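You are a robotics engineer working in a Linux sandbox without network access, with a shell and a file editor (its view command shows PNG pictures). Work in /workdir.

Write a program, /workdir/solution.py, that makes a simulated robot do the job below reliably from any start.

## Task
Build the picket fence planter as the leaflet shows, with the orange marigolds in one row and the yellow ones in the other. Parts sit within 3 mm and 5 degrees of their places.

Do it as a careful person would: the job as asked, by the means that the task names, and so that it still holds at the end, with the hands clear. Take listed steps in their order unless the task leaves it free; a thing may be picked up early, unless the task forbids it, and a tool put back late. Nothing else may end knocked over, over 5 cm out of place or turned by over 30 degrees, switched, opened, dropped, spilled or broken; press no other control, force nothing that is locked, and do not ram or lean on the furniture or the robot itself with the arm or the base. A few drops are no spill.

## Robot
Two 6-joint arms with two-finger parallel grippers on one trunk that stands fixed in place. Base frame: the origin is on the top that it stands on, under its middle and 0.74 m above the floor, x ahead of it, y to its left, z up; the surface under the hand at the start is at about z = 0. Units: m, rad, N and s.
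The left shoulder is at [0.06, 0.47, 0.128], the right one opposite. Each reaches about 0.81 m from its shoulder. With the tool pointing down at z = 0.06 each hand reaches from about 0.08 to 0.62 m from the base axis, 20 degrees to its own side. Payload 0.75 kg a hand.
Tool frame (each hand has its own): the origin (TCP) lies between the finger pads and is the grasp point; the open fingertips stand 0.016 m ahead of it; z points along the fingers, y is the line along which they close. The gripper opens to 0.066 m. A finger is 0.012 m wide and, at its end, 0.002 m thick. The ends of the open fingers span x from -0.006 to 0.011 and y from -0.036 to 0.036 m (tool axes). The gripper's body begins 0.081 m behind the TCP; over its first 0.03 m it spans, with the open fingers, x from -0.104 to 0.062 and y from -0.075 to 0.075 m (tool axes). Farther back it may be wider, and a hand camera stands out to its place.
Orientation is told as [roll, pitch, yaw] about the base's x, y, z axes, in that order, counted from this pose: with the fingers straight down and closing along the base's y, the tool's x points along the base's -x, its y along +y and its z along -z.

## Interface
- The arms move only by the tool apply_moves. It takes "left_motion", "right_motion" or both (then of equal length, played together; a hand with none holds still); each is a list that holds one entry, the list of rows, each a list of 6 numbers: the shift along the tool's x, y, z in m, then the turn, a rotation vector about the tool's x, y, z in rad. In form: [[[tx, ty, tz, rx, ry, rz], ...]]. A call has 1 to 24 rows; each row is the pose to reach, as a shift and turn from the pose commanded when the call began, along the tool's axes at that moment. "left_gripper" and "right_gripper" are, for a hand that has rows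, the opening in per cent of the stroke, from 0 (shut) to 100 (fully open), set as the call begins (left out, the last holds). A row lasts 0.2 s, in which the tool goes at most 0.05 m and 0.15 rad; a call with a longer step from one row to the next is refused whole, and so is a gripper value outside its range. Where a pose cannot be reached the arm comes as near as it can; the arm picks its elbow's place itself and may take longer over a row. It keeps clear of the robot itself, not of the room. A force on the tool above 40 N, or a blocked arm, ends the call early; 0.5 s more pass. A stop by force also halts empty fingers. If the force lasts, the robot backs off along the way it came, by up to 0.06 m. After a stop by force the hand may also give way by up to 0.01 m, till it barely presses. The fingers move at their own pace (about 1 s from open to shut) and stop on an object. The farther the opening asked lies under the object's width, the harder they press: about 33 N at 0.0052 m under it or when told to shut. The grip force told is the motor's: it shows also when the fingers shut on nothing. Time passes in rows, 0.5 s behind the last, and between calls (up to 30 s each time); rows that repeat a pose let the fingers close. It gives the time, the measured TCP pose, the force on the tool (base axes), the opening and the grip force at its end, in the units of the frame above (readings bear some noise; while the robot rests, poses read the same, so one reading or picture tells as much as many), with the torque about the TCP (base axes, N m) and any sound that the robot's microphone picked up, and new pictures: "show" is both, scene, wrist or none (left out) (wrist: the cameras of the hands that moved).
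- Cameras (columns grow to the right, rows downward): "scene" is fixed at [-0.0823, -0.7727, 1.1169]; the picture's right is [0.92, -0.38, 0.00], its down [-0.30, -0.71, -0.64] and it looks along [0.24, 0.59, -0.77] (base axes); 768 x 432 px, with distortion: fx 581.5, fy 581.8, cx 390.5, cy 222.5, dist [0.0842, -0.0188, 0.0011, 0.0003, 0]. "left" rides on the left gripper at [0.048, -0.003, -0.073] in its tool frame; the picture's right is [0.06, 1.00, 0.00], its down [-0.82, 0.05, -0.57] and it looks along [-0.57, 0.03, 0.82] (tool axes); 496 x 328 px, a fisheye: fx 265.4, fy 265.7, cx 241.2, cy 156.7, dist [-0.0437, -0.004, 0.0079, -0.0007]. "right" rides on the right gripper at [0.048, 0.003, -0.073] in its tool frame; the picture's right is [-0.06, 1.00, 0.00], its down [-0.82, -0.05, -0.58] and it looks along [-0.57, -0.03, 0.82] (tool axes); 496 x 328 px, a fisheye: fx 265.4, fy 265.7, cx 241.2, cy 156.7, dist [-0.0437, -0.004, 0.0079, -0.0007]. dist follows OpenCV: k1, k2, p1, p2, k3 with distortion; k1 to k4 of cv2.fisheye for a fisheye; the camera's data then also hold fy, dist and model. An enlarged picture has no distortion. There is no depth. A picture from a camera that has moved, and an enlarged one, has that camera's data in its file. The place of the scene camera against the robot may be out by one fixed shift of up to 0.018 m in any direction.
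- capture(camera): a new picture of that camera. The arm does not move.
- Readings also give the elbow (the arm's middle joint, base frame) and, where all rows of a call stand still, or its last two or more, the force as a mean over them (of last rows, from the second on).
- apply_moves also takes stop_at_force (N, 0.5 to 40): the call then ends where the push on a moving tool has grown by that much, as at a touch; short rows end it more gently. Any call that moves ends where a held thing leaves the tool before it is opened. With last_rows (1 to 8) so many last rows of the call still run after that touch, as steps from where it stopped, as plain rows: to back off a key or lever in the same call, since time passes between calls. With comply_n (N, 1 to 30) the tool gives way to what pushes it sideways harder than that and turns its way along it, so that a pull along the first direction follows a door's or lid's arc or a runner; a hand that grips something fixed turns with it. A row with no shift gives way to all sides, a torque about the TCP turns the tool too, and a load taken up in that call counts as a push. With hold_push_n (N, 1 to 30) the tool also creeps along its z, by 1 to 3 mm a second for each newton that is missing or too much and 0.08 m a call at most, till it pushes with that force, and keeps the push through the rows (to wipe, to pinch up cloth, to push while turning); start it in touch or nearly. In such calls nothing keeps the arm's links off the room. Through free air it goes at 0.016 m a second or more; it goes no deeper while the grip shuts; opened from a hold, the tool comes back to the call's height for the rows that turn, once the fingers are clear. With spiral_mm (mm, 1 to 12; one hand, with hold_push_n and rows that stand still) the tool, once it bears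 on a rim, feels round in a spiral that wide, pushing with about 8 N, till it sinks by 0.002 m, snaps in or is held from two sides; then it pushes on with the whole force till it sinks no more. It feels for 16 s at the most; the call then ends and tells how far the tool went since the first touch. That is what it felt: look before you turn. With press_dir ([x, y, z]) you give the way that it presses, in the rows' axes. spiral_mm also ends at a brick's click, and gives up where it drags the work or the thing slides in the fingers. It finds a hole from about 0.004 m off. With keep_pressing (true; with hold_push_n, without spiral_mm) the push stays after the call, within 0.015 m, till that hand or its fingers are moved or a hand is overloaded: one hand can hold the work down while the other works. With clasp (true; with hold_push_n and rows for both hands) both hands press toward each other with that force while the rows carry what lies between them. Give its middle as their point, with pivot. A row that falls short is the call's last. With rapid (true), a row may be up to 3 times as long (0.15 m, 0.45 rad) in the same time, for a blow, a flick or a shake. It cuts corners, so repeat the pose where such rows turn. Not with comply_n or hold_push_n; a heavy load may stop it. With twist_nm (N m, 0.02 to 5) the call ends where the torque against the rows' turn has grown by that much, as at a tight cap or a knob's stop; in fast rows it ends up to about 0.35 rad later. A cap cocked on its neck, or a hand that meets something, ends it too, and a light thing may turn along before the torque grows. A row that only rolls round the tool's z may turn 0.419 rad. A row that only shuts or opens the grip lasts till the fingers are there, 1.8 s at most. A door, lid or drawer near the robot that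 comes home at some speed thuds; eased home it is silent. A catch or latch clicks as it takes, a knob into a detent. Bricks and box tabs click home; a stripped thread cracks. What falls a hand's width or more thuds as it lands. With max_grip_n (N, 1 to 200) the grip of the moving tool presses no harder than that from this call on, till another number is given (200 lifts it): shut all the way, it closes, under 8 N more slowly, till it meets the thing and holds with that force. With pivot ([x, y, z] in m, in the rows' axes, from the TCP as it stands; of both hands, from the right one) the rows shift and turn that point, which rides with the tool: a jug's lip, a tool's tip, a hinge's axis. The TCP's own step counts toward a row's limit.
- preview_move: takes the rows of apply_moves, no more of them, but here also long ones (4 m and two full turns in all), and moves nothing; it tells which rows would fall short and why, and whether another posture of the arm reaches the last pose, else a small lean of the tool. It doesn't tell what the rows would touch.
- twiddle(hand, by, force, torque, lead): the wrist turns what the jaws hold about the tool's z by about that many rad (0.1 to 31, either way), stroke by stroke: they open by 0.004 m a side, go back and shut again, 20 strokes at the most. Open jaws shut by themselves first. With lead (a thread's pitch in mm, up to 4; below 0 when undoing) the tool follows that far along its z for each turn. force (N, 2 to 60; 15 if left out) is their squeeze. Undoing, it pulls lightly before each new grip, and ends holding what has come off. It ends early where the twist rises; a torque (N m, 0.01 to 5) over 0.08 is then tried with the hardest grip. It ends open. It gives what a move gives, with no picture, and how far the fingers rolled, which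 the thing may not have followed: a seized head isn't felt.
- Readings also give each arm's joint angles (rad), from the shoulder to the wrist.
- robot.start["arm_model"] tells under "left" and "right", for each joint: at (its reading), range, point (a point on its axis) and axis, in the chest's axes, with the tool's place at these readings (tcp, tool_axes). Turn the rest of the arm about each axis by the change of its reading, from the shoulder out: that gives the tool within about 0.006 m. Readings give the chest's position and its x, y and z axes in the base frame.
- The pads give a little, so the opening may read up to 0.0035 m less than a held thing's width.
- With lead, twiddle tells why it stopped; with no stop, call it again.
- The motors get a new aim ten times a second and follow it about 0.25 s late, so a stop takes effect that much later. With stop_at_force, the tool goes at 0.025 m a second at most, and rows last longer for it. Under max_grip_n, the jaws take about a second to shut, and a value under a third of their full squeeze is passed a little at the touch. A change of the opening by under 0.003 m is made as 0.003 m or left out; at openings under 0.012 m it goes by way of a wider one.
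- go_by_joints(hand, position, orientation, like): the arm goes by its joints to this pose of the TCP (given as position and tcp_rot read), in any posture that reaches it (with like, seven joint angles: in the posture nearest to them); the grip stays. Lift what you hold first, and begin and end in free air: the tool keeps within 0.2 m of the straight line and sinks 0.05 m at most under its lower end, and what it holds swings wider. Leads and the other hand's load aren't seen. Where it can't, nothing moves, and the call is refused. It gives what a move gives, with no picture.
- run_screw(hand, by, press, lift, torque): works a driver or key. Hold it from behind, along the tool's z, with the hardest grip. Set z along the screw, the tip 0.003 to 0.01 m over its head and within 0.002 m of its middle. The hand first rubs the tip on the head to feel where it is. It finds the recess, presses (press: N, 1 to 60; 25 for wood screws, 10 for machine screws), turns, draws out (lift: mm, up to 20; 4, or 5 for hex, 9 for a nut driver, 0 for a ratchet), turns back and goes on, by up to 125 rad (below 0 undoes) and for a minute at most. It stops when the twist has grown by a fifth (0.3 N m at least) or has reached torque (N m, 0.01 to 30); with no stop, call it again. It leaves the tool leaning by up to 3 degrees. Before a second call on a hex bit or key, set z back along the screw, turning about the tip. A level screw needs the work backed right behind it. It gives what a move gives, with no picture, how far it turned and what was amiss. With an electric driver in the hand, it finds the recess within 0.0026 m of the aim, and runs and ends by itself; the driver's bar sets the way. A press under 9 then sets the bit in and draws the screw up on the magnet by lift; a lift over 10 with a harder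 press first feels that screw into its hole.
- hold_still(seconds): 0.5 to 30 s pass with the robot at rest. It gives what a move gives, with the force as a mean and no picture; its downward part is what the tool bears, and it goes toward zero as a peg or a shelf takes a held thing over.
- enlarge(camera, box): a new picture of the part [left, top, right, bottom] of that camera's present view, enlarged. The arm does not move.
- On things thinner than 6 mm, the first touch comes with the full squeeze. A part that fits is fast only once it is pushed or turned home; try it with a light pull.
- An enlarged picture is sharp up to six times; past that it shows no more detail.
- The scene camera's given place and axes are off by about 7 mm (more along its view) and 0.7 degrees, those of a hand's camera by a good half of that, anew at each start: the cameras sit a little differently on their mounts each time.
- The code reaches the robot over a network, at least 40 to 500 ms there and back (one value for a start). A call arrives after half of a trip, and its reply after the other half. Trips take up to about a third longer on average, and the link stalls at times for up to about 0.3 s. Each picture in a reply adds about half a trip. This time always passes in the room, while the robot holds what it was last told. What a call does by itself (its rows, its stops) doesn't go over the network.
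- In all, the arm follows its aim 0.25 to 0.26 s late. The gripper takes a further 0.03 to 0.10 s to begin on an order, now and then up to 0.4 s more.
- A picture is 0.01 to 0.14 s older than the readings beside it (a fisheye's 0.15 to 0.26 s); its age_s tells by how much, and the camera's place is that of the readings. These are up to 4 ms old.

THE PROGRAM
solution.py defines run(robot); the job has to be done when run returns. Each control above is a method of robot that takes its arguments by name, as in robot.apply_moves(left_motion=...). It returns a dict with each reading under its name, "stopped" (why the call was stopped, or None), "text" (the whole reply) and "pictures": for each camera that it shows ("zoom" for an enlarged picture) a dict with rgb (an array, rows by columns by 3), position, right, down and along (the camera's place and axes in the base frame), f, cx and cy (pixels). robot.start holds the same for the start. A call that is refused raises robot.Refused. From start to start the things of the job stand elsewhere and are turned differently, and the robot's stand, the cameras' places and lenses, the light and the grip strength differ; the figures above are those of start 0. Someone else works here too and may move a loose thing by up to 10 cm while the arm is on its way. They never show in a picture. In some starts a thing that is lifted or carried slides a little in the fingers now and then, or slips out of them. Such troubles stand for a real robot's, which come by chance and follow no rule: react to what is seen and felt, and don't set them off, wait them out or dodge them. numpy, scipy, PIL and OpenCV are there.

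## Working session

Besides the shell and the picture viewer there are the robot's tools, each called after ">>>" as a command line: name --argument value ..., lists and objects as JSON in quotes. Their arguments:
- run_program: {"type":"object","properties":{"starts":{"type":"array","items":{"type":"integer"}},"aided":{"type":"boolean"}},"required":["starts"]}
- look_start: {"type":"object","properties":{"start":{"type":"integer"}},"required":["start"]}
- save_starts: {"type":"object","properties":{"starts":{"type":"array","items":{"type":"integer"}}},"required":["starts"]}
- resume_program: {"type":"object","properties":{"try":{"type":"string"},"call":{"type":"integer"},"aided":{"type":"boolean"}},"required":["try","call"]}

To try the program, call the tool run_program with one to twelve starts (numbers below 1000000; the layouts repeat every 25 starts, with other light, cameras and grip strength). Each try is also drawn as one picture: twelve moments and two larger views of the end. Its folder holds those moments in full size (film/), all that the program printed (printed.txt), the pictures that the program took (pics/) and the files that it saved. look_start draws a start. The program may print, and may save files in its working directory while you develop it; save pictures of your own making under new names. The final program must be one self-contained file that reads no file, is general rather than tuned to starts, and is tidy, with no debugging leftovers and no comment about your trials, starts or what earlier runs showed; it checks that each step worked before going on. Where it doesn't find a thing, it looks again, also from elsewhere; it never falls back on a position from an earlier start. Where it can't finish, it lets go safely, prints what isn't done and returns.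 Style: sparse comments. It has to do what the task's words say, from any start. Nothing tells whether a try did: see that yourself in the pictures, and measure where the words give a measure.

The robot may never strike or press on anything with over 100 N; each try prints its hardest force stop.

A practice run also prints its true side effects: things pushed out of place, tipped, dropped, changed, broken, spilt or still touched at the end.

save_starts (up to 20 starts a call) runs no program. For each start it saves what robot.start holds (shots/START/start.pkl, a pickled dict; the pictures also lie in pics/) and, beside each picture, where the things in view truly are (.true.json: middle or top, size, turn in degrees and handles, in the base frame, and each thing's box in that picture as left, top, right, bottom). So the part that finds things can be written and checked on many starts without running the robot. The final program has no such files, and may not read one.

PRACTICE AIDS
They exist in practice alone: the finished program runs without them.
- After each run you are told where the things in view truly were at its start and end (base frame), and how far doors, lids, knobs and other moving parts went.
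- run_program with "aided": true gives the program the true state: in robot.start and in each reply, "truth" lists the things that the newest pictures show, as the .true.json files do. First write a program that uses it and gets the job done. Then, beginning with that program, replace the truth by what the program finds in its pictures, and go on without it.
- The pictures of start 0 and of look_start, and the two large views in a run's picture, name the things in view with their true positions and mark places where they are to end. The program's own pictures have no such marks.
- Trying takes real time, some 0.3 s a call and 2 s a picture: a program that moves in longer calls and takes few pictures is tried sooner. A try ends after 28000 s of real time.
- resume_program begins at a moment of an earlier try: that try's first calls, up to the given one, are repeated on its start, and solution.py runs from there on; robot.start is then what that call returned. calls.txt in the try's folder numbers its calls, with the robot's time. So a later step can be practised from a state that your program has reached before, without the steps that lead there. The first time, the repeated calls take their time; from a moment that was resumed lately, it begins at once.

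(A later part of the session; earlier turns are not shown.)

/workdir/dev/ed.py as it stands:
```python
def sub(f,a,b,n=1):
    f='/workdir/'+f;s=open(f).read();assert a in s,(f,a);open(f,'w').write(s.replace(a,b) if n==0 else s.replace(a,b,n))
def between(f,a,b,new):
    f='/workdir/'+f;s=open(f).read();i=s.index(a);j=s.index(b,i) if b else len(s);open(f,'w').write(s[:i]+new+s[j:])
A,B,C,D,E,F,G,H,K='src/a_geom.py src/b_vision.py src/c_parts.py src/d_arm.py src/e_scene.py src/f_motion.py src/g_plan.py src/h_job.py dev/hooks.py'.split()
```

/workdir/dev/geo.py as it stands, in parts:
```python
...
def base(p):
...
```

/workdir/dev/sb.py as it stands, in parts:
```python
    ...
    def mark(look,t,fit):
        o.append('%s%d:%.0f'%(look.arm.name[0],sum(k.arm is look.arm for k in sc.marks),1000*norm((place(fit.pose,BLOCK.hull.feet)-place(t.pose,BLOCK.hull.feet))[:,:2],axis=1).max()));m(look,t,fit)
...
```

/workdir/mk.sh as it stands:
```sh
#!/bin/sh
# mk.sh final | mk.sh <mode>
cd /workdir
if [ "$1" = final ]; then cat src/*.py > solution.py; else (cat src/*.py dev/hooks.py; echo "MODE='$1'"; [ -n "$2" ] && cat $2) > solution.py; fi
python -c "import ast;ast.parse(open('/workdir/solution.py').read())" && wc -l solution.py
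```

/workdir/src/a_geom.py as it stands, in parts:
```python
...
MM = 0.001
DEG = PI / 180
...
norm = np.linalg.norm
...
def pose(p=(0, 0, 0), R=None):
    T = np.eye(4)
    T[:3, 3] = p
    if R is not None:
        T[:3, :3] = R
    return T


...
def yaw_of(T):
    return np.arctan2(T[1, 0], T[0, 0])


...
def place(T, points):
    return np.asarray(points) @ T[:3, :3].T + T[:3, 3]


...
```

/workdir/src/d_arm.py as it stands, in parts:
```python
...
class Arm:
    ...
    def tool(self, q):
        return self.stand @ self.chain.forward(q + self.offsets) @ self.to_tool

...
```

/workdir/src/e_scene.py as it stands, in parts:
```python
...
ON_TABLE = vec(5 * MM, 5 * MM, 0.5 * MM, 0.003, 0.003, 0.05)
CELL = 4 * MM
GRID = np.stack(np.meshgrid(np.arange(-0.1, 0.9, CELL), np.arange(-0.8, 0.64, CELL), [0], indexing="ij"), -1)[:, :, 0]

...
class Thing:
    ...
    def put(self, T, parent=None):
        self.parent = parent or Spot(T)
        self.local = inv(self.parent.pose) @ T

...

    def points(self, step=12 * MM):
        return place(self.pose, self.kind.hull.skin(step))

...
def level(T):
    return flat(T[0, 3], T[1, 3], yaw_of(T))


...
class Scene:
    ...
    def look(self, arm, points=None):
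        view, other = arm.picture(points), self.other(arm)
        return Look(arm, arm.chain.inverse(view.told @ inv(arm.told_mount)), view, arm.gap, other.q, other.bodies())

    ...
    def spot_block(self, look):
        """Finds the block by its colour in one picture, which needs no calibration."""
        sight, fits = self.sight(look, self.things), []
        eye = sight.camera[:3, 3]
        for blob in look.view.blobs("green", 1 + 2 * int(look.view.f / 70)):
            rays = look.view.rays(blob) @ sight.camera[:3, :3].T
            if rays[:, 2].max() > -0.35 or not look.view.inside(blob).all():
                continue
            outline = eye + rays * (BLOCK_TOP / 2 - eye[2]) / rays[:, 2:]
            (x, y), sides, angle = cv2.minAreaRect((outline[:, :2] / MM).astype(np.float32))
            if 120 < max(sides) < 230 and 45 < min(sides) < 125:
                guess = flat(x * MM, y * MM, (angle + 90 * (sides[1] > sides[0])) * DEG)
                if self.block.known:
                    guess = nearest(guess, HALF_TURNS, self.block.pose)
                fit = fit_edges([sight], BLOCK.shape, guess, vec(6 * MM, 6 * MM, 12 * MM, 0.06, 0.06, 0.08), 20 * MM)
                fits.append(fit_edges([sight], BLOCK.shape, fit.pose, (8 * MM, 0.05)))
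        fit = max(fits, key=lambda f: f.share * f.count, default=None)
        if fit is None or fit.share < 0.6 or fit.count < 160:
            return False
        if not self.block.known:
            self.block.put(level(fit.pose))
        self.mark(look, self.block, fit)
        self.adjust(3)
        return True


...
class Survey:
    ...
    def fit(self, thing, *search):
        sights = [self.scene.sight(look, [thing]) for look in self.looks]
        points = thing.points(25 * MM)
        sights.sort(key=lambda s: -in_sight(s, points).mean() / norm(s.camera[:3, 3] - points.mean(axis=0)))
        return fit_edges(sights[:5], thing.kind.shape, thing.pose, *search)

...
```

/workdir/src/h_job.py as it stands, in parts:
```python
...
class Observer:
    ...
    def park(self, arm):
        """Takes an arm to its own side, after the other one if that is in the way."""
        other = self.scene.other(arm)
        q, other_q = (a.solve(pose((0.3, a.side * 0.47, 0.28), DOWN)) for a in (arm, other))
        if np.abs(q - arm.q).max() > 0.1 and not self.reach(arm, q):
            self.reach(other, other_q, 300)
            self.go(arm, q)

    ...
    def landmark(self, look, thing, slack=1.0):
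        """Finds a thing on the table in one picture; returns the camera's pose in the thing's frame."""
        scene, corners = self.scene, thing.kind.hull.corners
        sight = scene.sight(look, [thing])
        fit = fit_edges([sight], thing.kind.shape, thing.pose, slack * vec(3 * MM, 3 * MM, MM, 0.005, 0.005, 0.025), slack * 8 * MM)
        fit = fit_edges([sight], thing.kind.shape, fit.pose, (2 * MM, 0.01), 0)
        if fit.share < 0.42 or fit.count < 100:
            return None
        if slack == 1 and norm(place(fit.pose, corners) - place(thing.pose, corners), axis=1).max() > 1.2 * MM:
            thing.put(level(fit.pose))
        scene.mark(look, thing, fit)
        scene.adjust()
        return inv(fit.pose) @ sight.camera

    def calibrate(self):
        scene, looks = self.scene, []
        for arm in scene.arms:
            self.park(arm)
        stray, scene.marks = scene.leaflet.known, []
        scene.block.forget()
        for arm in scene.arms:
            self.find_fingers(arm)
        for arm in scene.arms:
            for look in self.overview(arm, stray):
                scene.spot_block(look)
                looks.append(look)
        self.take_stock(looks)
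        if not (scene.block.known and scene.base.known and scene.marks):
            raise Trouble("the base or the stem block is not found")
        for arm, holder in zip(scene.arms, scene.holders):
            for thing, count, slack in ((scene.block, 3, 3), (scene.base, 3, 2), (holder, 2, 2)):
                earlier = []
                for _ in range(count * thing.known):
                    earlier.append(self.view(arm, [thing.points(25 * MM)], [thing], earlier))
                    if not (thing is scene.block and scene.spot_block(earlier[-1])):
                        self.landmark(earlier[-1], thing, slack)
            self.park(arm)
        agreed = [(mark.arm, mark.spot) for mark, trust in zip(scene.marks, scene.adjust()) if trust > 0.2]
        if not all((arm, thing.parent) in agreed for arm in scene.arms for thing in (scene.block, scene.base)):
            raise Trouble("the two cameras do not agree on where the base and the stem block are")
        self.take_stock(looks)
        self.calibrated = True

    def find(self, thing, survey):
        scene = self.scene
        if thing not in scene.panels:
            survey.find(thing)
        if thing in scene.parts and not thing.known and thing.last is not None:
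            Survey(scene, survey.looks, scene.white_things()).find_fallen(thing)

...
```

```bash
cd /workdir && sed -n 1,47p src/d_arm.py; sed -n 100,178p src/d_arm.py; cat dev/m42.py; ls runs | tail -30
```

```text
# ---------------------------------------------------------------- arms

class Trouble(Exception):
    """A step did not go as planned."""


class Arm:
    """One arm. Its readings are taken to true poses by a mounting, joint offsets and a camera mount."""
    SPREAD = np.r_[[8 * MM] * 3, [0.012] * 3, [0.012] * 3, [0.06] * 3, [6 * MM] * 3, [0.02] * 3]
    TRIM = vec(0, -6, 8, 0, -14, 0) * 1e-3
    LEAD = vec(0, -20, 0, 0, 0, 0) * 1e-3
    STIFFNESS = vec(90, 140)
    EAGER = vec(0.3, 5, 2.5, 0.3, 0.3, 0.3)

    def __init__(self, call, start, name):
        self.call, self.name = call, name
        self.side = 1 if name == "left" else -1
        self.chain = Chain(start["arm_model"][name], np.round(start["chest position"], 3))
        self.load = self.grip = self.haven = None
        self.read(start)
        self.command = pose(self.reading[:3, 3], DOWN)
        self.trim, self.adrift, self.setbacks = self.TRIM, False, 0
        self.friction = np.array([(1.5, 18, 9, 1.5, 2.5, 1.5), (1.5, 11, 7, 1.5, 2.5, 1.5)]) * 1e-3
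        view = View(start["pictures"][name])
        self.cast, self.lens = view.table_colour(), view
        self.told_mount = inv(self.reading) @ view.told
        self.eye = shifted(self.told_mount, -2.6 * MM * EX)
        self.calibrate(np.zeros(18))

    def read(self, reply):
        turn = Rotation.from_euler("xyz", reply[self.name + "_tcp_rot"]).as_matrix()
        self.reading = pose(reply[self.name + "_position"], turn @ DOWN)
        self.gap, self.joints = reply[self.name + "_finger_gap"], list(reply[self.name + "_joint angles"])
        self.q = self.chain.inverse(self.reading)
        elbow, wrist, _ = self.chain.links(self.q)
        torques = cross(np.array(reply[self.name + "_wrist_force"]), wrist - [self.chain.shoulder, elbow])
        self.windup = np.r_[0, torques @ heading(self.q[0] + PI / 2) / self.STIFFNESS, 0, 0, 0]

    def calibrate(self, errors):
        self.errors, self.offsets = errors, errors[6:12]
        self.stand = pose(self.chain.shoulder) @ twist(errors[:6]) @ pose(-self.chain.shoulder)
        self.mount = self.told_mount @ twist(errors[12:])
        self.to_tool = self.mount @ inv(self.eye)
        self.undo = inv(self.stand), inv(self.to_tool)


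    def travel(self, route):
        """Follows a route; a rising shoulder lags, so it is given a lead."""
        aims = [self.q + self.trim] + [q + self.TRIM for q in route]
        leads = [self.LEAD * (b[1] < a[1]) for a, b in zip([self.q] + route, route)]
        self.trim, self.haven = self.TRIM, None
        self.follow([q + lead for k, lead in enumerate(leads) for q in aims[k:k + 2]], 0.75 if self.load else 1.0, rest=1)
        self.haven = self.pose

    def realign(self):
        """After a stop the commanded pose is not known; a move to a stated pose sets it again."""
        angles = Rotation.from_matrix(self.command[:3, :3] @ DOWN).as_euler("xyz")
        reply = self.call("go_by_joints", hand=self.name, position=self.command[:3, 3].tolist(),
                          orientation=angles.tolist(), like=self.joints)
        self.adrift = bool(reply["stopped"])

    def steer(self, T, free=True):
        """A short move that leans against the joints' friction, which it learns in free air."""
        goal, before = self.solve(T, ease=0.0), self.q
        if goal is None:
            raise Trouble(f"the {self.name} arm cannot reach on")
        aim = goal + self.trim + np.clip((goal - before) * self.EAGER, -self.friction[0], self.friction[1])
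        self.follow([aim], 0.3, int(norm(T[:3, 3] - self.pose[:3, 3]) > 8 * MM))
        most = 0.008 if free else 0.004
        self.trim = np.clip(self.trim + np.clip(0.5 * (aim - self.q - self.windup - self.trim), -most, most), -0.06, 0.06)
        for joint in (1, 2) * free:
            way = np.sign(goal[joint] - before[joint])
            excess = np.clip(way * self.windup[joint], 0.003, 0.03) - self.friction[int(way > 0), joint]
            if excess > 0 or way * (self.q - before)[joint] > 0.005:
                self.friction[int(way > 0), joint] += 0.25 * excess

    @property
    def presses(self):
        return self.windup[1] > 0.055

    def miss(self, T, points):
        return place(self.pose, points) - place(T, points)

    def settle(self, T, points=(FINGERTIP * EZ,), within=1.0 * MM, tries=6, free=True):
        for _ in range(tries):
            if norm(self.miss(T, points) * (1, 1, 0.4), axis=1).max() < within:
                break
            self.steer(T, free)

    def glide(self, T, step=12 * MM, start=None, free=True):
        start = self.pose if start is None else start
        count = int(np.ceil(norm(T[:3, 3] - start[:3, 3]) / step))
        for k in range(count):
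            self.steer(blend(start, T, (k + 1) / count), free)

    def approach(self, T):
        self.settle(backed(T, 30 * MM), within=1.5 * MM, tries=3)
        self.glide(T, 10 * MM, backed(T, 30 * MM))
        self.settle(T, tries=4)
        self.relax()

    def withdraw(self, T):
        self.haven = T
        self.glide(T, free=False)

    def relax(self):
        self.follow([self.q + self.trim])

    def jaws(self, opening, force=200):
        options = {self.name + "_gripper": float(np.clip(100 * opening / STROKE, 0, 100)), "max_grip_n": force}
        self.play([self.chain.inverse(self.command)] * (1 if opening else 3), **options)

    def holds(self, grip):
        return 0.7 * grip.width - 2.2 * MM < self.gap < 1.2 * grip.width + 2 * MM

    def picture(self, points=None):
        """The whole view, or the part of it that holds the points."""
        if points is not None:
            pixels = self.lens.project(place(inv(self.pose @ self.eye), points))
            half = np.clip(np.ptp(pixels, axis=0).max() / 2 + 14, 45, self.lens.size[1] / 2)
            middle = np.clip((pixels.min(axis=0) + pixels.max(axis=0)) / 2, half, self.lens.size - half)
            box = [int(v) for v in (*(middle - half), *(middle + half))]
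            return View(self.call("enlarge", camera=self.name, box=box)["pictures"]["zoom"], self.cast)
        return View(self.call("capture", camera=self.name)["pictures"][self.name], self.cast)
from m33 import go
D={
178:("401 -49 401 -49 359 -49 443 -50 401 39 401 -137",-90,89,"386 16 67 418 -114 82 386 -37 67 419 -64 82 382 -86 67 420 -9 82"),
179:("391 -158 391 -158 350 -161 433 -154 385 -71 398 -244",-86,95,"367 -99 67 406 -117 82 371 -149 67 407 -170 82 379 -195 67 413 -217 82"),
180:("299 -55 300 -56 341 -46 258 -65 319 -139 280 30",-77,103,"271 0 67 309 -18 82 294 -97 67 332 -110 82 283 -49 67 320 -61 82"),
181:("438 -58 439 -57 444 -99 433 -17 353 -68 525 -47",7,7,"498 -31 67 476 -71 82 399 -46 67 382 -82 82 448 -37 67 426 -75 82"),
182:("463 -51 463 -51 428 -28 498 -73 510 23 416 -124",-123,-122,"482 9 67 447 -115 82 430 -74 67 473 -68 82 455 -28 67 499 -25 82"),
183:("427 -1 426 -1 409 -40 445 37 348 36 505 -38",155,154,"410 -10 67 402 29 82 361 13 67 493 -14 82 452 -30 67 442 10 82"),
185:("436 -122 436 -122 418 -160 454 -84 515 -158 356 -86",155,-25,"416 -130 67 457 -112 82 374 -110 67 502 -133 82 464 -154 67 412 -91 82"),
186:("354 -13 354 -12 396 -12 312 -14 354 74 354 -99",-90,90,"338 48 67 373 23 82 339 -51 67 373 -28 82 339 2 67 371 -77 82"),
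187:("405 -149 405 -148 447 -147 362 -150 407 -235 403 -61",-88,92,"383 -88 67 423 -163 82 389 -136 67 424 -213 82 390 -184 67 421 -112 82"),
188:("314 -67 315 -66 356 -67 272 -67 314 -154 314 20",-90,90,"296 -6 67 332 -82 82 300 -106 67 332 -26 82 300 -52 67 334 -127 82"),
189:("405 -39 405 -39 386 -1 423 -76 482 0 327 -77",-154,26,"456 4 67 355 -84 82 362 -41 67 444 -39 82 411 -18 67 399 -61 82"),
}
if __name__=="__main__": go(D)
039_start170
039_start171
039_start172
039_start173
039_start174
039_start175
039_start176
039_start177
040_start160
041_start166
041_start168
041_start169
041_start170
041_start172
041_start174
041_start176
041_start177
042_start178
042_start179
042_start180
042_start181
042_start182
042_start183
042_start184
042_start185
042_start186
042_start187
042_start188
042_start189
043_start184
```

```bash
cd /workdir/dev && python - <<'EOF'
from ed import *
sub(E,'''        if not self.block.known:
            self.block.put(level(fit.pose))
        self.mark(look, self.block, fit)
''','''        doubt = ARM_DOUBT[min(2, sum(mark.arm is look.arm for mark in self.marks))]
        if not self.block.known or self.block.strayed(fit.pose) > doubt:
            self.block.put(level(fit.pose))
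        self.mark(look, self.block, fit)
''')
sub(E,'''    def points(self, step=12 * MM):
''','''    def strayed(self, T):
        """How far it would have to have moved to be at this pose."""
        return norm(place(T - self.pose, self.kind.hull.corners), axis=1).max()

    def points(self, step=12 * MM):
''')
sub(E,'''CELL = 4 * MM
''','''ARM_DOUBT = 60 * MM, 40 * MM, 25 * MM
CELL = 4 * MM
''')
sub(H,'''        scene, corners = self.scene, thing.kind.hull.corners
        sight = scene.sight(look, [thing])''','''        scene = self.scene
        sight = scene.sight(look, [thing])''')
sub(H,'''norm(place(fit.pose, corners) - place(thing.pose, corners), axis=1).max() > 1.2 * MM''','''thing.strayed(fit.pose) > 1.2 * MM''')
EOF
cd .. && grep -n "def place" -A4 src/a_geom.py; grep -n "corners\b.*=\|feet\b.*=\|def feet\|def corners" src/*.py | head -20; cat dev/st.py; ./mk.sh final; cd dev; time python r184.py | tail -50
```

```text
74:def place(T, points):
75-    return np.asarray(points) @ T[:3, :3].T + T[:3, 3]
76-
77-
78-def twist(x):
src/b_vision.py:11:        self.corners = np.vstack(self.solids)
src/b_vision.py:12:        self.low, self.high = self.corners.min(axis=0), self.corners.max(axis=0)
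src/b_vision.py:13:        self.feet = self.corners[self.corners[:, 2] < self.low[2] + MM]
src/d_arm.py:87:    def follow(self, corners, pace=1.0, rest=0):
src/e_scene.py:50:        return norm(place(T - self.pose, self.kind.hull.corners), axis=1).max()
src/e_scene.py:214:                    corners = place(flat(0, 0, yaw), patch)[:, 1::-1] * MM / CELL + radius
src/e_scene.py:215:                    cv2.fillConvexPoly(stamp, cv2.convexHull(np.rint(corners * 16).astype(np.int32)), 1, shift=4)
src/f_motion.py:90:                    corners = (path + [q] + rest[::-1])[::1 if path[0] is start else -1]
src/h_job.py:231:        feet = BLOCK.hull.feet
src/h_job.py:232:        if fit.share > 0.4 and norm(place(fit.pose, feet) - place(centred, feet), axis=1).max() < 2.4 * MM:
src/h_job.py:354:        feet, height = place(part.local, part.kind.hull.feet), seat.entry + MM
from lib import *
from lay import truth
from sv1 import Fake
def restore(d,name='state.pkl',R=None):
    sc=Scene(R or Fake(d));S=pickle.load(open(d+'/'+name,'rb'))
    for a,(e,eye) in zip(sc.arms,S['arms']): a.eye=eye;a.calibrate(e)
    for t,T in zip(sc.things,S['things']):
        if T is not None: t.put(T,t.parent if isinstance(t.parent,Thing) and t.parent.known else None)
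        else: t.parent=None
    for a,(q,gap,load,grip) in zip(sc.arms,S.get('q',[])):
        a.q,a.gap=q,gap
        if load is not None: a.load=sc.things[load];a.grip=Grip(*grip);a.load.put(a.load.pose,a)
    return sc
def check(sc,T):
    o=[];P=[];Q=[]
    for t in sc.things:
        key={'base':'planter base','long panel':'long fence panel','short panel':'short fence panel','carton':'stock carton'}.get(t.kind.name,t.kind.name)
        c=(t.kind.hull.low+t.kind.hull.high)/2
        C=[u for u in T if u['name']==key or ('mari' in key and 'mari' in u['name'] and abs(u['size'][2]-2*c[2])<.01)]
        if not t.known: print(key,'NONE',end='; ');continue
        if C: p=place(t.pose,c);P.append(p);Q.append(min((u['centre'] for u in C),key=lambda u:norm(p-u)));o.append(key[:2])
    P,Q=np.array(P),np.array(Q)
    f=least_squares(lambda x:(place(flat(*x),P)-Q).ravel(),np.zeros(3),loss='soft_l1',f_scale=.001)
    return ' '.join('%s%.0f'%(k,e*1000) for k,e in zip(o,norm(f.fun.reshape(-1,3),axis=1)))
if __name__=='__main__':
    for d in sorted(glob.glob('/workdir/runs/%s_start*'%sys.argv[1])):
        s=int(d.split('start')[1]);print(s,end=' ')
        if os.path.exists(d+'/state.pkl'): print(check(restore(d),truth(s%25)))
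        else: print('no state')
2077 solution.py
['004_z', '005_z', '007_l', '009_l', '012_l', '014_l', '017_l', '019_l', '021_l', '024_l', '026_l', '029_l', '032_r', '035_r', '037_r', '040_r', '042_r', '045_r', '047_r', '049_r', '052_r', '054_r', '059_z', '062_z', '064_z', '067_z', '070_z', '073_z', '076_z', '078_z', '082_z', '085_z', '089_z', '093_z', '096_z', '098_z', '101_z', '103_z']
029_left.png spot_block trust [1.] worst err/spread L 0.4 R 0.0
029_left.png spot_block trust [0.9 0.9] worst err/spread L 1.2 R 0.0
029_left.png spot_block trust [0.9 0.7 0.9] worst err/spread L 1.5 R 0.0
029_left.png spot_block trust [0.9 0.7 0.9 1. ] worst err/spread L 1.6 R 0.0
054_right.png spot_block trust [0.9 0.7 0.9 1.  1. ] worst err/spread L 1.6 R 1.5
054_right.png spot_block trust [0.9 0.7 0.9 1.  1.  1. ] worst err/spread L 1.6 R 1.7
054_right.png spot_block trust [0.9 0.7 0.9 1.  0.9 1.  0.9] worst err/spread L 1.6 R 1.7
059_zoom.png spot_block trust [1.  0.6 0.8 1.  0.9 1.  0.9 1. ] worst err/spread L 1.6 R 1.7
062_zoom.png spot_block trust [1.  0.5 0.8 0.9 0.9 1.  0.9 1.  1. ] worst err/spread L 1.6 R 1.7
064_zoom.png spot_block trust [1.  0.5 0.8 0.9 0.9 1.  0.9 0.9 1.  0.9] worst err/spread L 1.6 R 1.7
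067_zoom.png landmark trust [1.  0.5 0.8 0.9 0.9 1.  0.9 1.  0.9 0.9 1. ] worst err/spread L 1.6 R 1.7
070_zoom.png landmark trust [1.  0.5 0.9 0.9 0.9 1.  0.9 0.8 0.9 0.9 0.9 0.9] worst err/spread L 1.6 R 1.7
073_zoom.png landmark trust [1.  0.5 0.9 0.9 0.9 1.  0.9 0.8 0.7 0.9 0.8 0.9 0.9] worst err/spread L 1.6 R 1.7
076_zoom.png landmark trust [1.  0.5 0.9 0.9 0.9 1.  0.9 0.8 0.7 0.9 0.8 0.9 0.9 1. ] worst err/spread L 1.6 R 1.7
078_zoom.png landmark trust [1.  0.5 0.9 0.9 0.9 1.  0.9 0.7 0.7 0.9 0.8 0.9 0.9 1.  0.9] worst err/spread L 1.6 R 1.7
082_zoom.png spot_block trust [0.9 0.5 0.9 0.9 0.8 1.  0.9 0.7 0.7 0.9 0.8 0.9 0.9 1.  0.9 1. ] worst err/spread L 1.6 R 1.8
089_zoom.png spot_block trust [1.  0.5 0.9 0.9 0.8 0.9 0.9 0.7 0.7 0.9 0.8 0.9 0.9 1.  0.9 1.  1. ] worst err/spread L 1.6 R 1.9
093_zoom.png landmark trust [0.9 0.5 0.9 0.9 0.8 0.8 0.9 0.7 0.7 0.9 0.8 0.9 0.9 1.  0.9 0.8 1.  0.9] worst err/spread L 1.6 R 1.9
096_zoom.png landmark trust [0.9 0.5 0.9 0.9 0.8 0.8 0.9 0.7 0.7 0.9 0.8 0.9 0.9 1.  0.9 0.8 1.  1.  1. ] worst err/spread L 1.6 R 1.9
098_zoom.png landmark trust [0.9 0.5 0.9 0.9 0.8 0.8 0.9 0.7 0.7 0.9 0.8 0.9 0.9 1.  0.9 0.8 1.  0.9 0.9 0.8] worst err/spread L 1.6 R 1.9
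103_zoom.png calibrate trust [0.9 0.5 0.9 0.9 0.8 0.8 0.9 0.7 0.7 0.9 0.8 0.9 0.9 1.  0.9 0.8 1.  0.9 0.9 0.8] worst err/spread L 1.6 R 1.9
TROUBLE the two cameras do not agree on where the base and the stem block are
stem block [146.   3.   0.] [0. 0. 1.]
leaflet [646.  17.   0.] [0. 0. 1.]
base [355.   5.   0.] [0. 0. 1.]
long panel holder [448. 339.   0.] [0. 0. 1.]
short panel holder [ 473. -304.    0.] [0. 0. 1.]
flower stand [293. 165.   0.] [0. 0. 1.]
flower stand [ 297. -171.    0.] [0. 0. 1.]
carton [ 669. -532.    0.] [0. 0. 1.]
long panel [423. 351.   8.] [0. 0. 1.]
long panel [474. 327.   8.] [0. 0. 1.]
short panel [ 501. -303.    8.] [0. 0. 1.]
short panel [ 445. -305.    8.] [0. 0. 1.]
orange marigold [511. -88.   3.] [-0.5  0.9  0.2]
orange marigold [ 497. -210.    2.] [-0.2  1.   0.1]
orange marigold [ 230. -408.   -1.] [0.8 0.6 0.1]
yellow marigold [263. 139. 139.] [ 0.3  0.4 -0.9]
yellow marigold [ 360. -275.    5.] [-1.   0.2  0.1]
yellow marigold [182. 309.   5.] [ 1.  -0.2  0.1]
left [  4.  -3.   2.   2.   7.  -7.  -7.  -2.  -5.   7. -39. -96.   2.  -2.  -0.  -5.   9.  -8.]
right [  -0.    3.    0.  -12.   -2.   13.   13.   -8.    4. -113.   -8.  -36.    1.   -1.   -5.    1.   10.    1.]
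[ 0.3728 -0.2654  0.1371] [0.03 0.03 0.03] [-0.0488 -0.3575  1.7647  0.1221  1.7493  0.0255] [0.03 0.03 0.03] [array([-0.0488, -0.3575,  1.7647,  0.1221,  1.7493,  0.0255])]
real	0m6.903s
user	0m6.705s
sys	0m0.204s
```

```bash
cd /workdir && diff -r src old/src11; cd dev && cat >> r184.py <<'EOF'
spots=list(dict.fromkeys(m.spot for m in sc.marks))
for m in sc.marks: print(m.arm.name,spots.index(m.spot),(m.spot.pose[:2,3]*1000).round(),round(yaw_of(m.spot.pose)/DEG),((m.arm.tool(m.q)@m.arm.eye@m.seen)[:3,3]*1000).round(), m.spot is sc.block.parent, m.spot is sc.base.parent)
EOF
python r184.py | tail -22; head -c 1500 ../runs/042_start184/printed.txt
```

```text
diff -r src/e_scene.py old/src11/e_scene.py
8d7
< ARM_DOUBT = 60 * MM, 40 * MM, 25 * MM
48,51d46
<     def strayed(self, T):
<         """How far it would have to have moved to be at this pose."""
<         return norm(place(T - self.pose, self.kind.hull.corners), axis=1).max()
< 
167,168c162
<         doubt = ARM_DOUBT[min(2, sum(mark.arm is look.arm for mark in self.marks))]
<         if not self.block.known or self.block.strayed(fit.pose) > doubt:
---
>         if not self.block.known:
diff -r src/h_job.py old/src11/h_job.py
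81c81
<         scene = self.scene
---
>         scene, corners = self.scene, thing.kind.hull.corners
87c87
<         if slack == 1 and thing.strayed(fit.pose) > 1.2 * MM:
---
>         if slack == 1 and norm(place(fit.pose, corners) - place(thing.pose, corners), axis=1).max() > 1.2 * MM:
right [  -0.    3.    0.  -12.   -2.   13.   13.   -8.    4. -113.   -8.  -36.    1.   -1.   -5.    1.   10.    1.]
[ 0.3728 -0.2654  0.1371] [0.03 0.03 0.03] [-0.0488 -0.3575  1.7647  0.1221  1.7493  0.0255] [0.03 0.03 0.03] [array([-0.0488, -0.3575,  1.7647,  0.1221,  1.7493,  0.0255])]
left 0 [230.  -9.] 108 [230. -10.  -1.] False False
left 0 [230.  -9.] 108 [229. -10.  -2.] False False
left 0 [230.  -9.] 108 [230.  -9.   1.] False False
left 0 [230.  -9.] 108 [230. -10.  -1.] False False
right 0 [230.  -9.] 108 [229. -10.   0.] False False
right 0 [230.  -9.] 108 [230.  -9.   0.] False False
right 0 [230.  -9.] 108 [231.  -8.  -2.] False False
left 1 [230.  -9.] 108 [230.  -9.   0.] False False
left 1 [230.  -9.] 108 [229.  -9.  -0.] False False
left 1 [230.  -9.] 108 [230.  -8.   0.] False False
left 2 [355.   5.] -90 [354.   4.   0.] False True
left 2 [355.   5.] -90 [354.   5.   0.] False True
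left 2 [355.   5.] -90 [355.   5.  -0.] False True
left 3 [448. 339.] 65 [448. 339.  -0.] False False
left 3 [448. 339.] 65 [448. 339.   0.] False False
right 1 [230.  -9.] 108 [230.  -9.   0.] False False
right 4 [146.   3.] 108 [146.   3.  -0.] True False
right 2 [355.   5.] -90 [354.   5.  -0.] False True
right 2 [355.   5.] -90 [355.   5.  -0.] False True
right 2 [355.   5.] -90 [354.   4.   0.] False True
Setback: the right arm finds no way
Setback: the right arm finds no way
Setback: the right arm finds no way
Setback: the right arm finds no way
Setback: the right arm finds no way
Setback: the right arm finds no way
Setback: the right arm finds no way
Setback: the right arm finds no way
Setback: the right arm finds no way
Setback: the right arm finds no way
Setback: the right arm finds no way
Setback: the right arm finds no way
Setback: the right arm finds no way
Setback: the right arm finds no way
Setback: the right arm finds no way
Setback: the right arm finds no way
Setback: the right arm finds no way
Setback: the right arm finds no way
Setback: the right arm finds no way
Setback: the right arm finds no way
Setback: the right arm finds no way
Setback: the right arm finds no way
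Setback: the right arm finds no way
Setback: the right arm finds no way
Not done: still to be put in: stem block, long panel, long panel, short panel, short panel, orange marigold, orange marigold, orange marigold, yellow marigold, yellow marigold, yellow marigold
Not done: the right arm finds no way
```

```bash
cd /workdir/dev && python - <<'EOF'
from ed import *
sub(H,'''        scene, looks = self.scene, []
        for arm in scene.arms:
            self.park(arm)
        stray,''','''        scene, looks = self.scene, []
        for arm in scene.arms:
            arm.calibrate(np.zeros(18))
        for arm in scene.arms:
            self.park(arm)
        stray,''')
EOF
cd .. && ./mk.sh final && cat src/g_plan.py; cat runs/042_start187/printed.txt runs/042_start189/printed.txt
```

```text
2079 solution.py


# ---------------------------------------------------------------- choosing grips

Seat = namedtuple("Seat", "parent local entry hover stops")
Placing = namedtuple("Placing", "cost seat local stop")
Pick = namedtuple("Pick", "cost arm part grip turn")
Meeting = namedtuple("Meeting", "cost q grip turn")
Nudge = namedtuple("Nudge", "cost arm flower pose way travel")
NO_WAY = Placing(np.inf, None, None, None)
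BACK_OFF = 50 * MM
HAND_OVER = 2.5
JAW_PLAY, JAW_STEP = 3 * MM, 3.2 * MM


def sits(part, seat):
    off = nearest(inv(seat.parent.pose @ seat.local) @ part.pose, part.kind.turns, pose())
    mouth = part.kind.hull.feet + seat.entry * EZ
    return norm(place(off, mouth) - mouth, axis=1).max() < 3 * MM and off[2, 2] > np.cos(5.5 * DEG)


def head_offset(flower, seat):
    return place(inv(seat.parent.pose @ seat.local) @ flower.pose, flower.kind.shape.heart * EZ)[:2]


def cornered(flower, seat, leeway):
    """A tall flower that leans into a corner of its square hole stands too far from its place."""
    return np.abs(head_offset(flower, seat)).min() > leeway


def strain(room, stations, floor=0.0):
    """The cost of passing through stations, each a tool pose and an opening; infinite if barred."""
    arm, postures, space = room.arm, [], FAR
    for T, _ in stations:
        postures.append(arm.solve(T))
        if postures[-1] is None or np.abs(postures[-1] - postures[0]).max() > 1.2:
            return np.inf
    for T, gap in stations:
        space = min(space, room.hand(T, gap, floor))
        if space < 0.8 * MM:
            return np.inf
    if any(room.forearm(q) < 6 * MM for q in postures):
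        return np.inf
    return 4 * max(0.3 - min(map(arm.ease, postures)), 0) + 2 * max(1 - space / (4.5 * MM), 0)


class Planner:
    """Finds ways for one kind of part into its seats, with hand-overs where one arm cannot do it all."""

    def __init__(self, scene, kind, seats=(), coming=(), skip=()):
        self.scene, self.kind, self.seats, self.coming = scene, kind, seats, coming
        self.rooms = {arm: Room(scene, arm, skip, True, coming) for arm in scene.arms}
        self.known = {}

    def recall(self, work, arm, grip, *more):
        key = work.__name__, arm, grip.pose.tobytes(), more
            self.known[key] = work(arm, grip, *more)

    def try_seat(self, arm, grip, seat, local):
        home = seat.parent.pose @ local @ grip.pose
        best = NO_WAY
        if arm.solve(shifted(home, seat.hover * EZ)) is not None:
            for stop, extra in seat.stops:
                T, loose = shifted(home, stop * EZ), grip.loose
                if extra < best.cost:
                    cost = extra + strain(self.rooms[arm], [
                        (T, loose), (T, grip.width), (backed(T, 20 * MM), loose), (backed(T, BACK_OFF), loose),
                        (shifted(home, (stop + seat.hover) / 2 * EZ), loose), (shifted(home, seat.hover * EZ), loose)])
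                    best = min(best, Placing(cost, seat, local, stop), key=lambda p: p.cost)
        return best

    def placing(self, arm, grip):
        return min((self.try_seat(arm, grip, seat, seat.local @ turn) for seat in self.seats for turn in self.kind.turns),
                   key=lambda p: p.cost)

    def offers(self, arm, grip):
        """Postures in which the arm holds the part out to the other one."""
        middle, rolls, postures = place(inv(grip.pose), self.kind.hull.middle), range(0, 360, 45), []
        for spot, yaw, pitch, roll in itertools.product(((0.26, 0, 0.26), (0.33, 0, 0.28)), (40, 65, 90, 115), (25, 45, 65), rolls):
            R = rot(EZ * -arm.side * yaw * DEG) @ rot(EY * -pitch * DEG) @ DOWN @ rot(EZ * roll * DEG)
            postures.append(arm.solve(pose(spot - R @ middle, R), 0.2))
        return sorted((q for q in postures if q is not None), key=lambda q: -arm.ease(q))

    def meeting(self, arm, held, grip):
        taker, (points, berth) = self.scene.other(arm), hand_skin(round(grip.opening / MM))
        for turn in self.kind.turns:
            relative = inv(held.pose) @ turn @ grip.pose
            if norm(place(relative, FINGERTIP * EZ) - FINGERTIP * EZ) < 17 * MM:
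                continue
            offers = [q for q in self.recall(self.offers, arm, held) if taker.solve(arm.tool(q) @ relative, 0.2) is not None]
            if offers and all((hand_shape(round(gap / MM)).distance(place(backed(relative, by), points)) - berth).min() > 5 * MM
                              for gap in (held.width, held.loose) for by in (0, BACK_OFF / 2)):
                for q in offers:
                    given, taken = arm.tool(q), arm.tool(q) @ relative
                    if all(strain(self.rooms[who], [(T, STROKE), (backed(T, BACK_OFF), STROKE)]) < 0.5
                           for who, T in ((arm, given), (taker, taken))):
                        return q, turn
        return None

    def hand_over(self, arm, held, more):
        """The best hand-over after which the part gets home with so many more of them at most."""
        taker = self.scene.other(arm)
        costs = [grip.cost + self.onward(taker, grip, more) + (arm.load.reluctance(taker, grip) if arm.load else 0)
                 for grip in self.kind.grips]
        for cost, grip in sorted(zip(costs, self.kind.grips), key=lambda pair: pair[0])[:30]:
            met = self.meeting(arm, held, grip) if cost < np.inf else None
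            if met:
                return Meeting(cost + HAND_OVER, met[0], grip, met[1])
        return Meeting(np.inf, None, None, None)

    def onward(self, arm, grip, hand_overs):
        if not self.seats:
            return 0.0
        cost = self.recall(self.placing, arm, grip).cost
        if hand_overs and cost > HAND_OVER + 0.5:
            cost = min(cost, self.recall(self.hand_over, arm, grip, hand_overs - 1).cost)
        return cost

    def picks(self, part, arm):
        room = Room(self.scene, arm, [part], True, self.coming)
        floor = np.clip(part.points()[:, 2].min(), -2 * MM, 0) - 2 * MM
        for grip in self.kind.grips:
            options = []
            for turn in self.kind.turns:
                T = part.pose @ turn @ grip.pose
                if T[2, 2] < -0.3 and abs(T[2, 1]) < 0.75:
                    stations = [(backed(T, by), grip.opening) for by in (0, 20 * MM, BACK_OFF)]
                    stations += [(T, grip.width), (shifted(T, BACK_OFF * EZ), grip.width)]
                    cost = grip.cost + part.reluctance(arm, grip) + 3 * abs(T[2, 1]) + strain(room, stations, floor)
                    options.append(Pick(cost, arm, part, grip, turn))
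            yield from sorted((p for p in options if p.cost < np.inf), key=lambda p: p.cost)[:1]

    def pick(self, parts):
        picks = sorted((p for part in parts for arm in self.scene.arms for p in self.picks(part, arm)), key=lambda p: p.cost)
        best, least = None, np.inf
        for hand_overs in range(3):
            for pick in picks:
                if pick.cost + hand_overs * (HAND_OVER + 0.5) + 0.2 < least:
                    total = pick.cost + self.onward(pick.arm, pick.grip, hand_overs)
                    if total < least:
                        best, least = pick._replace(cost=total), total
        return best


class Planting:
    """Chooses the rows and the order of the holes so that no flower bars the way for a later one."""
    KINDS = (ORANGE, YELLOW)
    LAYOUTS = [frozenset((hole, (hole // 3 + swap) % 2) for hole in range(6)) for swap in (0, 1)]

    def __init__(self, scene):
        stops = [(BLOCK_TOP - depth * MM, cost) for depth, cost in ((28, 0), (20, 0.2), (15, 0.7), (11, 1.6))]
        self.scene, self.planned_at = scene, pose()
        self.seats = [Seat(scene.block, pose(hole - BLOCK_TOP * EZ), BLOCK_TOP, BLOCK_TOP + 48 * MM, stops) for hole in HOLES]

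    @cache
    def effort(self, hole, colour, planted):
        scene, kind = self.scene, self.KINDS[colour]
        coming = [(self.KINDS[c].hull, scene.block.pose @ self.seats[h].local) for h, c in planted]
        planner = Planner(scene, kind, [self.seats[hole]], coming, scene.flowers)
        costs = []
        for arm in scene.arms:
            costs.append(9.0)
            for grip in sorted(kind.grips, key=lambda g: g.cost):
                if grip.pose[2, 2] < 0 and grip.cost + 0.5 < costs[-1]:
                    costs[-1] = min(costs[-1], grip.cost + planner.placing(arm, grip).cost)
        return min(costs) + 0.3 * min(max(costs), 4)

    def choices(self, planted, layout):
        """The flowers that may come next, each with the least effort to finish after it."""
        wanted = layout - planted
        return [(self.effort(*step, planted) + min(self.choices(planted | {step}, layout), default=[0])[0], step)
                for step in wanted if step[1] == min(colour for _, colour in wanted)]

    def next(self):
        """The kind of flower that is due and its holes; None when all are in."""
        if norm(place(self.scene.block.pose, HOLES) - place(self.planned_at, HOLES), axis=1).max() > 15 * MM:
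            self.planned_at = self.scene.block.pose
            self.effort.cache_clear()
        standing = {(hole, self.KINDS[1] is flower.kind) for hole, seat in enumerate(self.seats)
                    for flower in self.scene.flowers if flower.known and sits(flower, seat)}
        most = max(len(layout & standing) for layout in self.LAYOUTS)
        choices = sorted(choice for layout in self.LAYOUTS if len(layout & standing) == most
                         for choice in self.choices(layout & standing, layout))
        if not choices:
            return None
        holes = {hole for effort, (hole, _) in choices if effort < choices[0][0] + 0.6}
        return self.KINDS[choices[0][1][1]], [self.seats[hole] for hole in sorted(holes)]


def nudges(scene, flower, seat):
    """Poses in which one closing finger moves a flower's head from a corner to the middle of a side."""
    heart, offset = place(flower.pose, flower.kind.shape.heart * EZ), head_offset(flower, seat)
    for arm, axis in itertools.product(scene.arms, (0, 1)):
        room, along = Room(scene, arm, [flower], True), -np.sign(offset[axis]) * seat.parent.pose[:3, axis]
        lean = np.interp(abs(offset[axis]) / MM, (0, 3.2, 4.2), (0, 3.2, 5.6)) * MM
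        travel = lean + np.interp(abs(offset[1 - axis]) / MM, (3, 4.5), (0, -1.2)) * MM
        for aside, tilt, slant, roll in itertools.product((0, 0.2, -0.2, 0.4, -0.4), np.arange(-72, 73, 12) * DEG,
                                                          (0, 0.25, -0.25), HALF_TURNS):
            way = rot(EZ * aside) @ along
            R = rot(way * tilt) @ frame(-EZ, cross(EZ, way)) @ rot(EX * slant)
            T = pose(heart + travel * along + JAW_PLAY * way, R) @ roll @ pose((5 * MM - FINGERTIP) * EZ)
            cost = strain(room, [(backed(T, by), STROKE) for by in (0, 20 * MM, BACK_OFF)] + [(T, 38 * MM)])
            if cost < np.inf:
                cost += 5 * aside ** 2 + abs(slant) + 0.2 * tilt ** 2 + (abs(offset[1 - axis]) < 3.5 * MM)
                yield Nudge(cost, arm, flower, T, way, travel)


def clear_seats(scene, arm):
    """Free places on the table where the arm can lay its load down; the roomiest first."""
    kind, held, room = arm.load.kind, inv(arm.load.local), Room(scene, arm, alone=True)
    rest = min(kind.rests, key=lambda T: min((T @ turn @ held)[2, 2] for turn in kind.turns))
    spots = [(arm.chain.shoulder * (1, 1, 0) + out * heading(-arm.side * yaw * DEG), -arm.side * yaw * DEG)
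             for out in (0.36, 0.4, 0.32, 0.44, 0.28, 0.48) for yaw in range(-10, 100, 8)]
    site = (scene.base.pose if scene.base.known else scene.base.last)[:3, 3]
    for berth, turn in itertools.product((50, 35, 20), (0, 0.8, -0.8, 1.6, -1.6)):
        for spot, yaw in spots:
            T = flat(*spot[:2], yaw + turn)
            if (abs(spot[1]) < 0.5 and norm(spot - site) > 0.22
                    and room.around(place(T @ rest, kind.hull.skin(12 * MM)), berth * MM, -1) > 0):
                yield Seat(Spot(T), rest, 0, BACK_OFF, [(3 * MM, 0)])
Setback: there is no way to take the orange marigold
Setback: there is no way to take the orange marigold
Setback: the fingers missed the orange marigold
Setback: there is no way to take the orange marigold
Setback: there is no way to take the orange marigold
```

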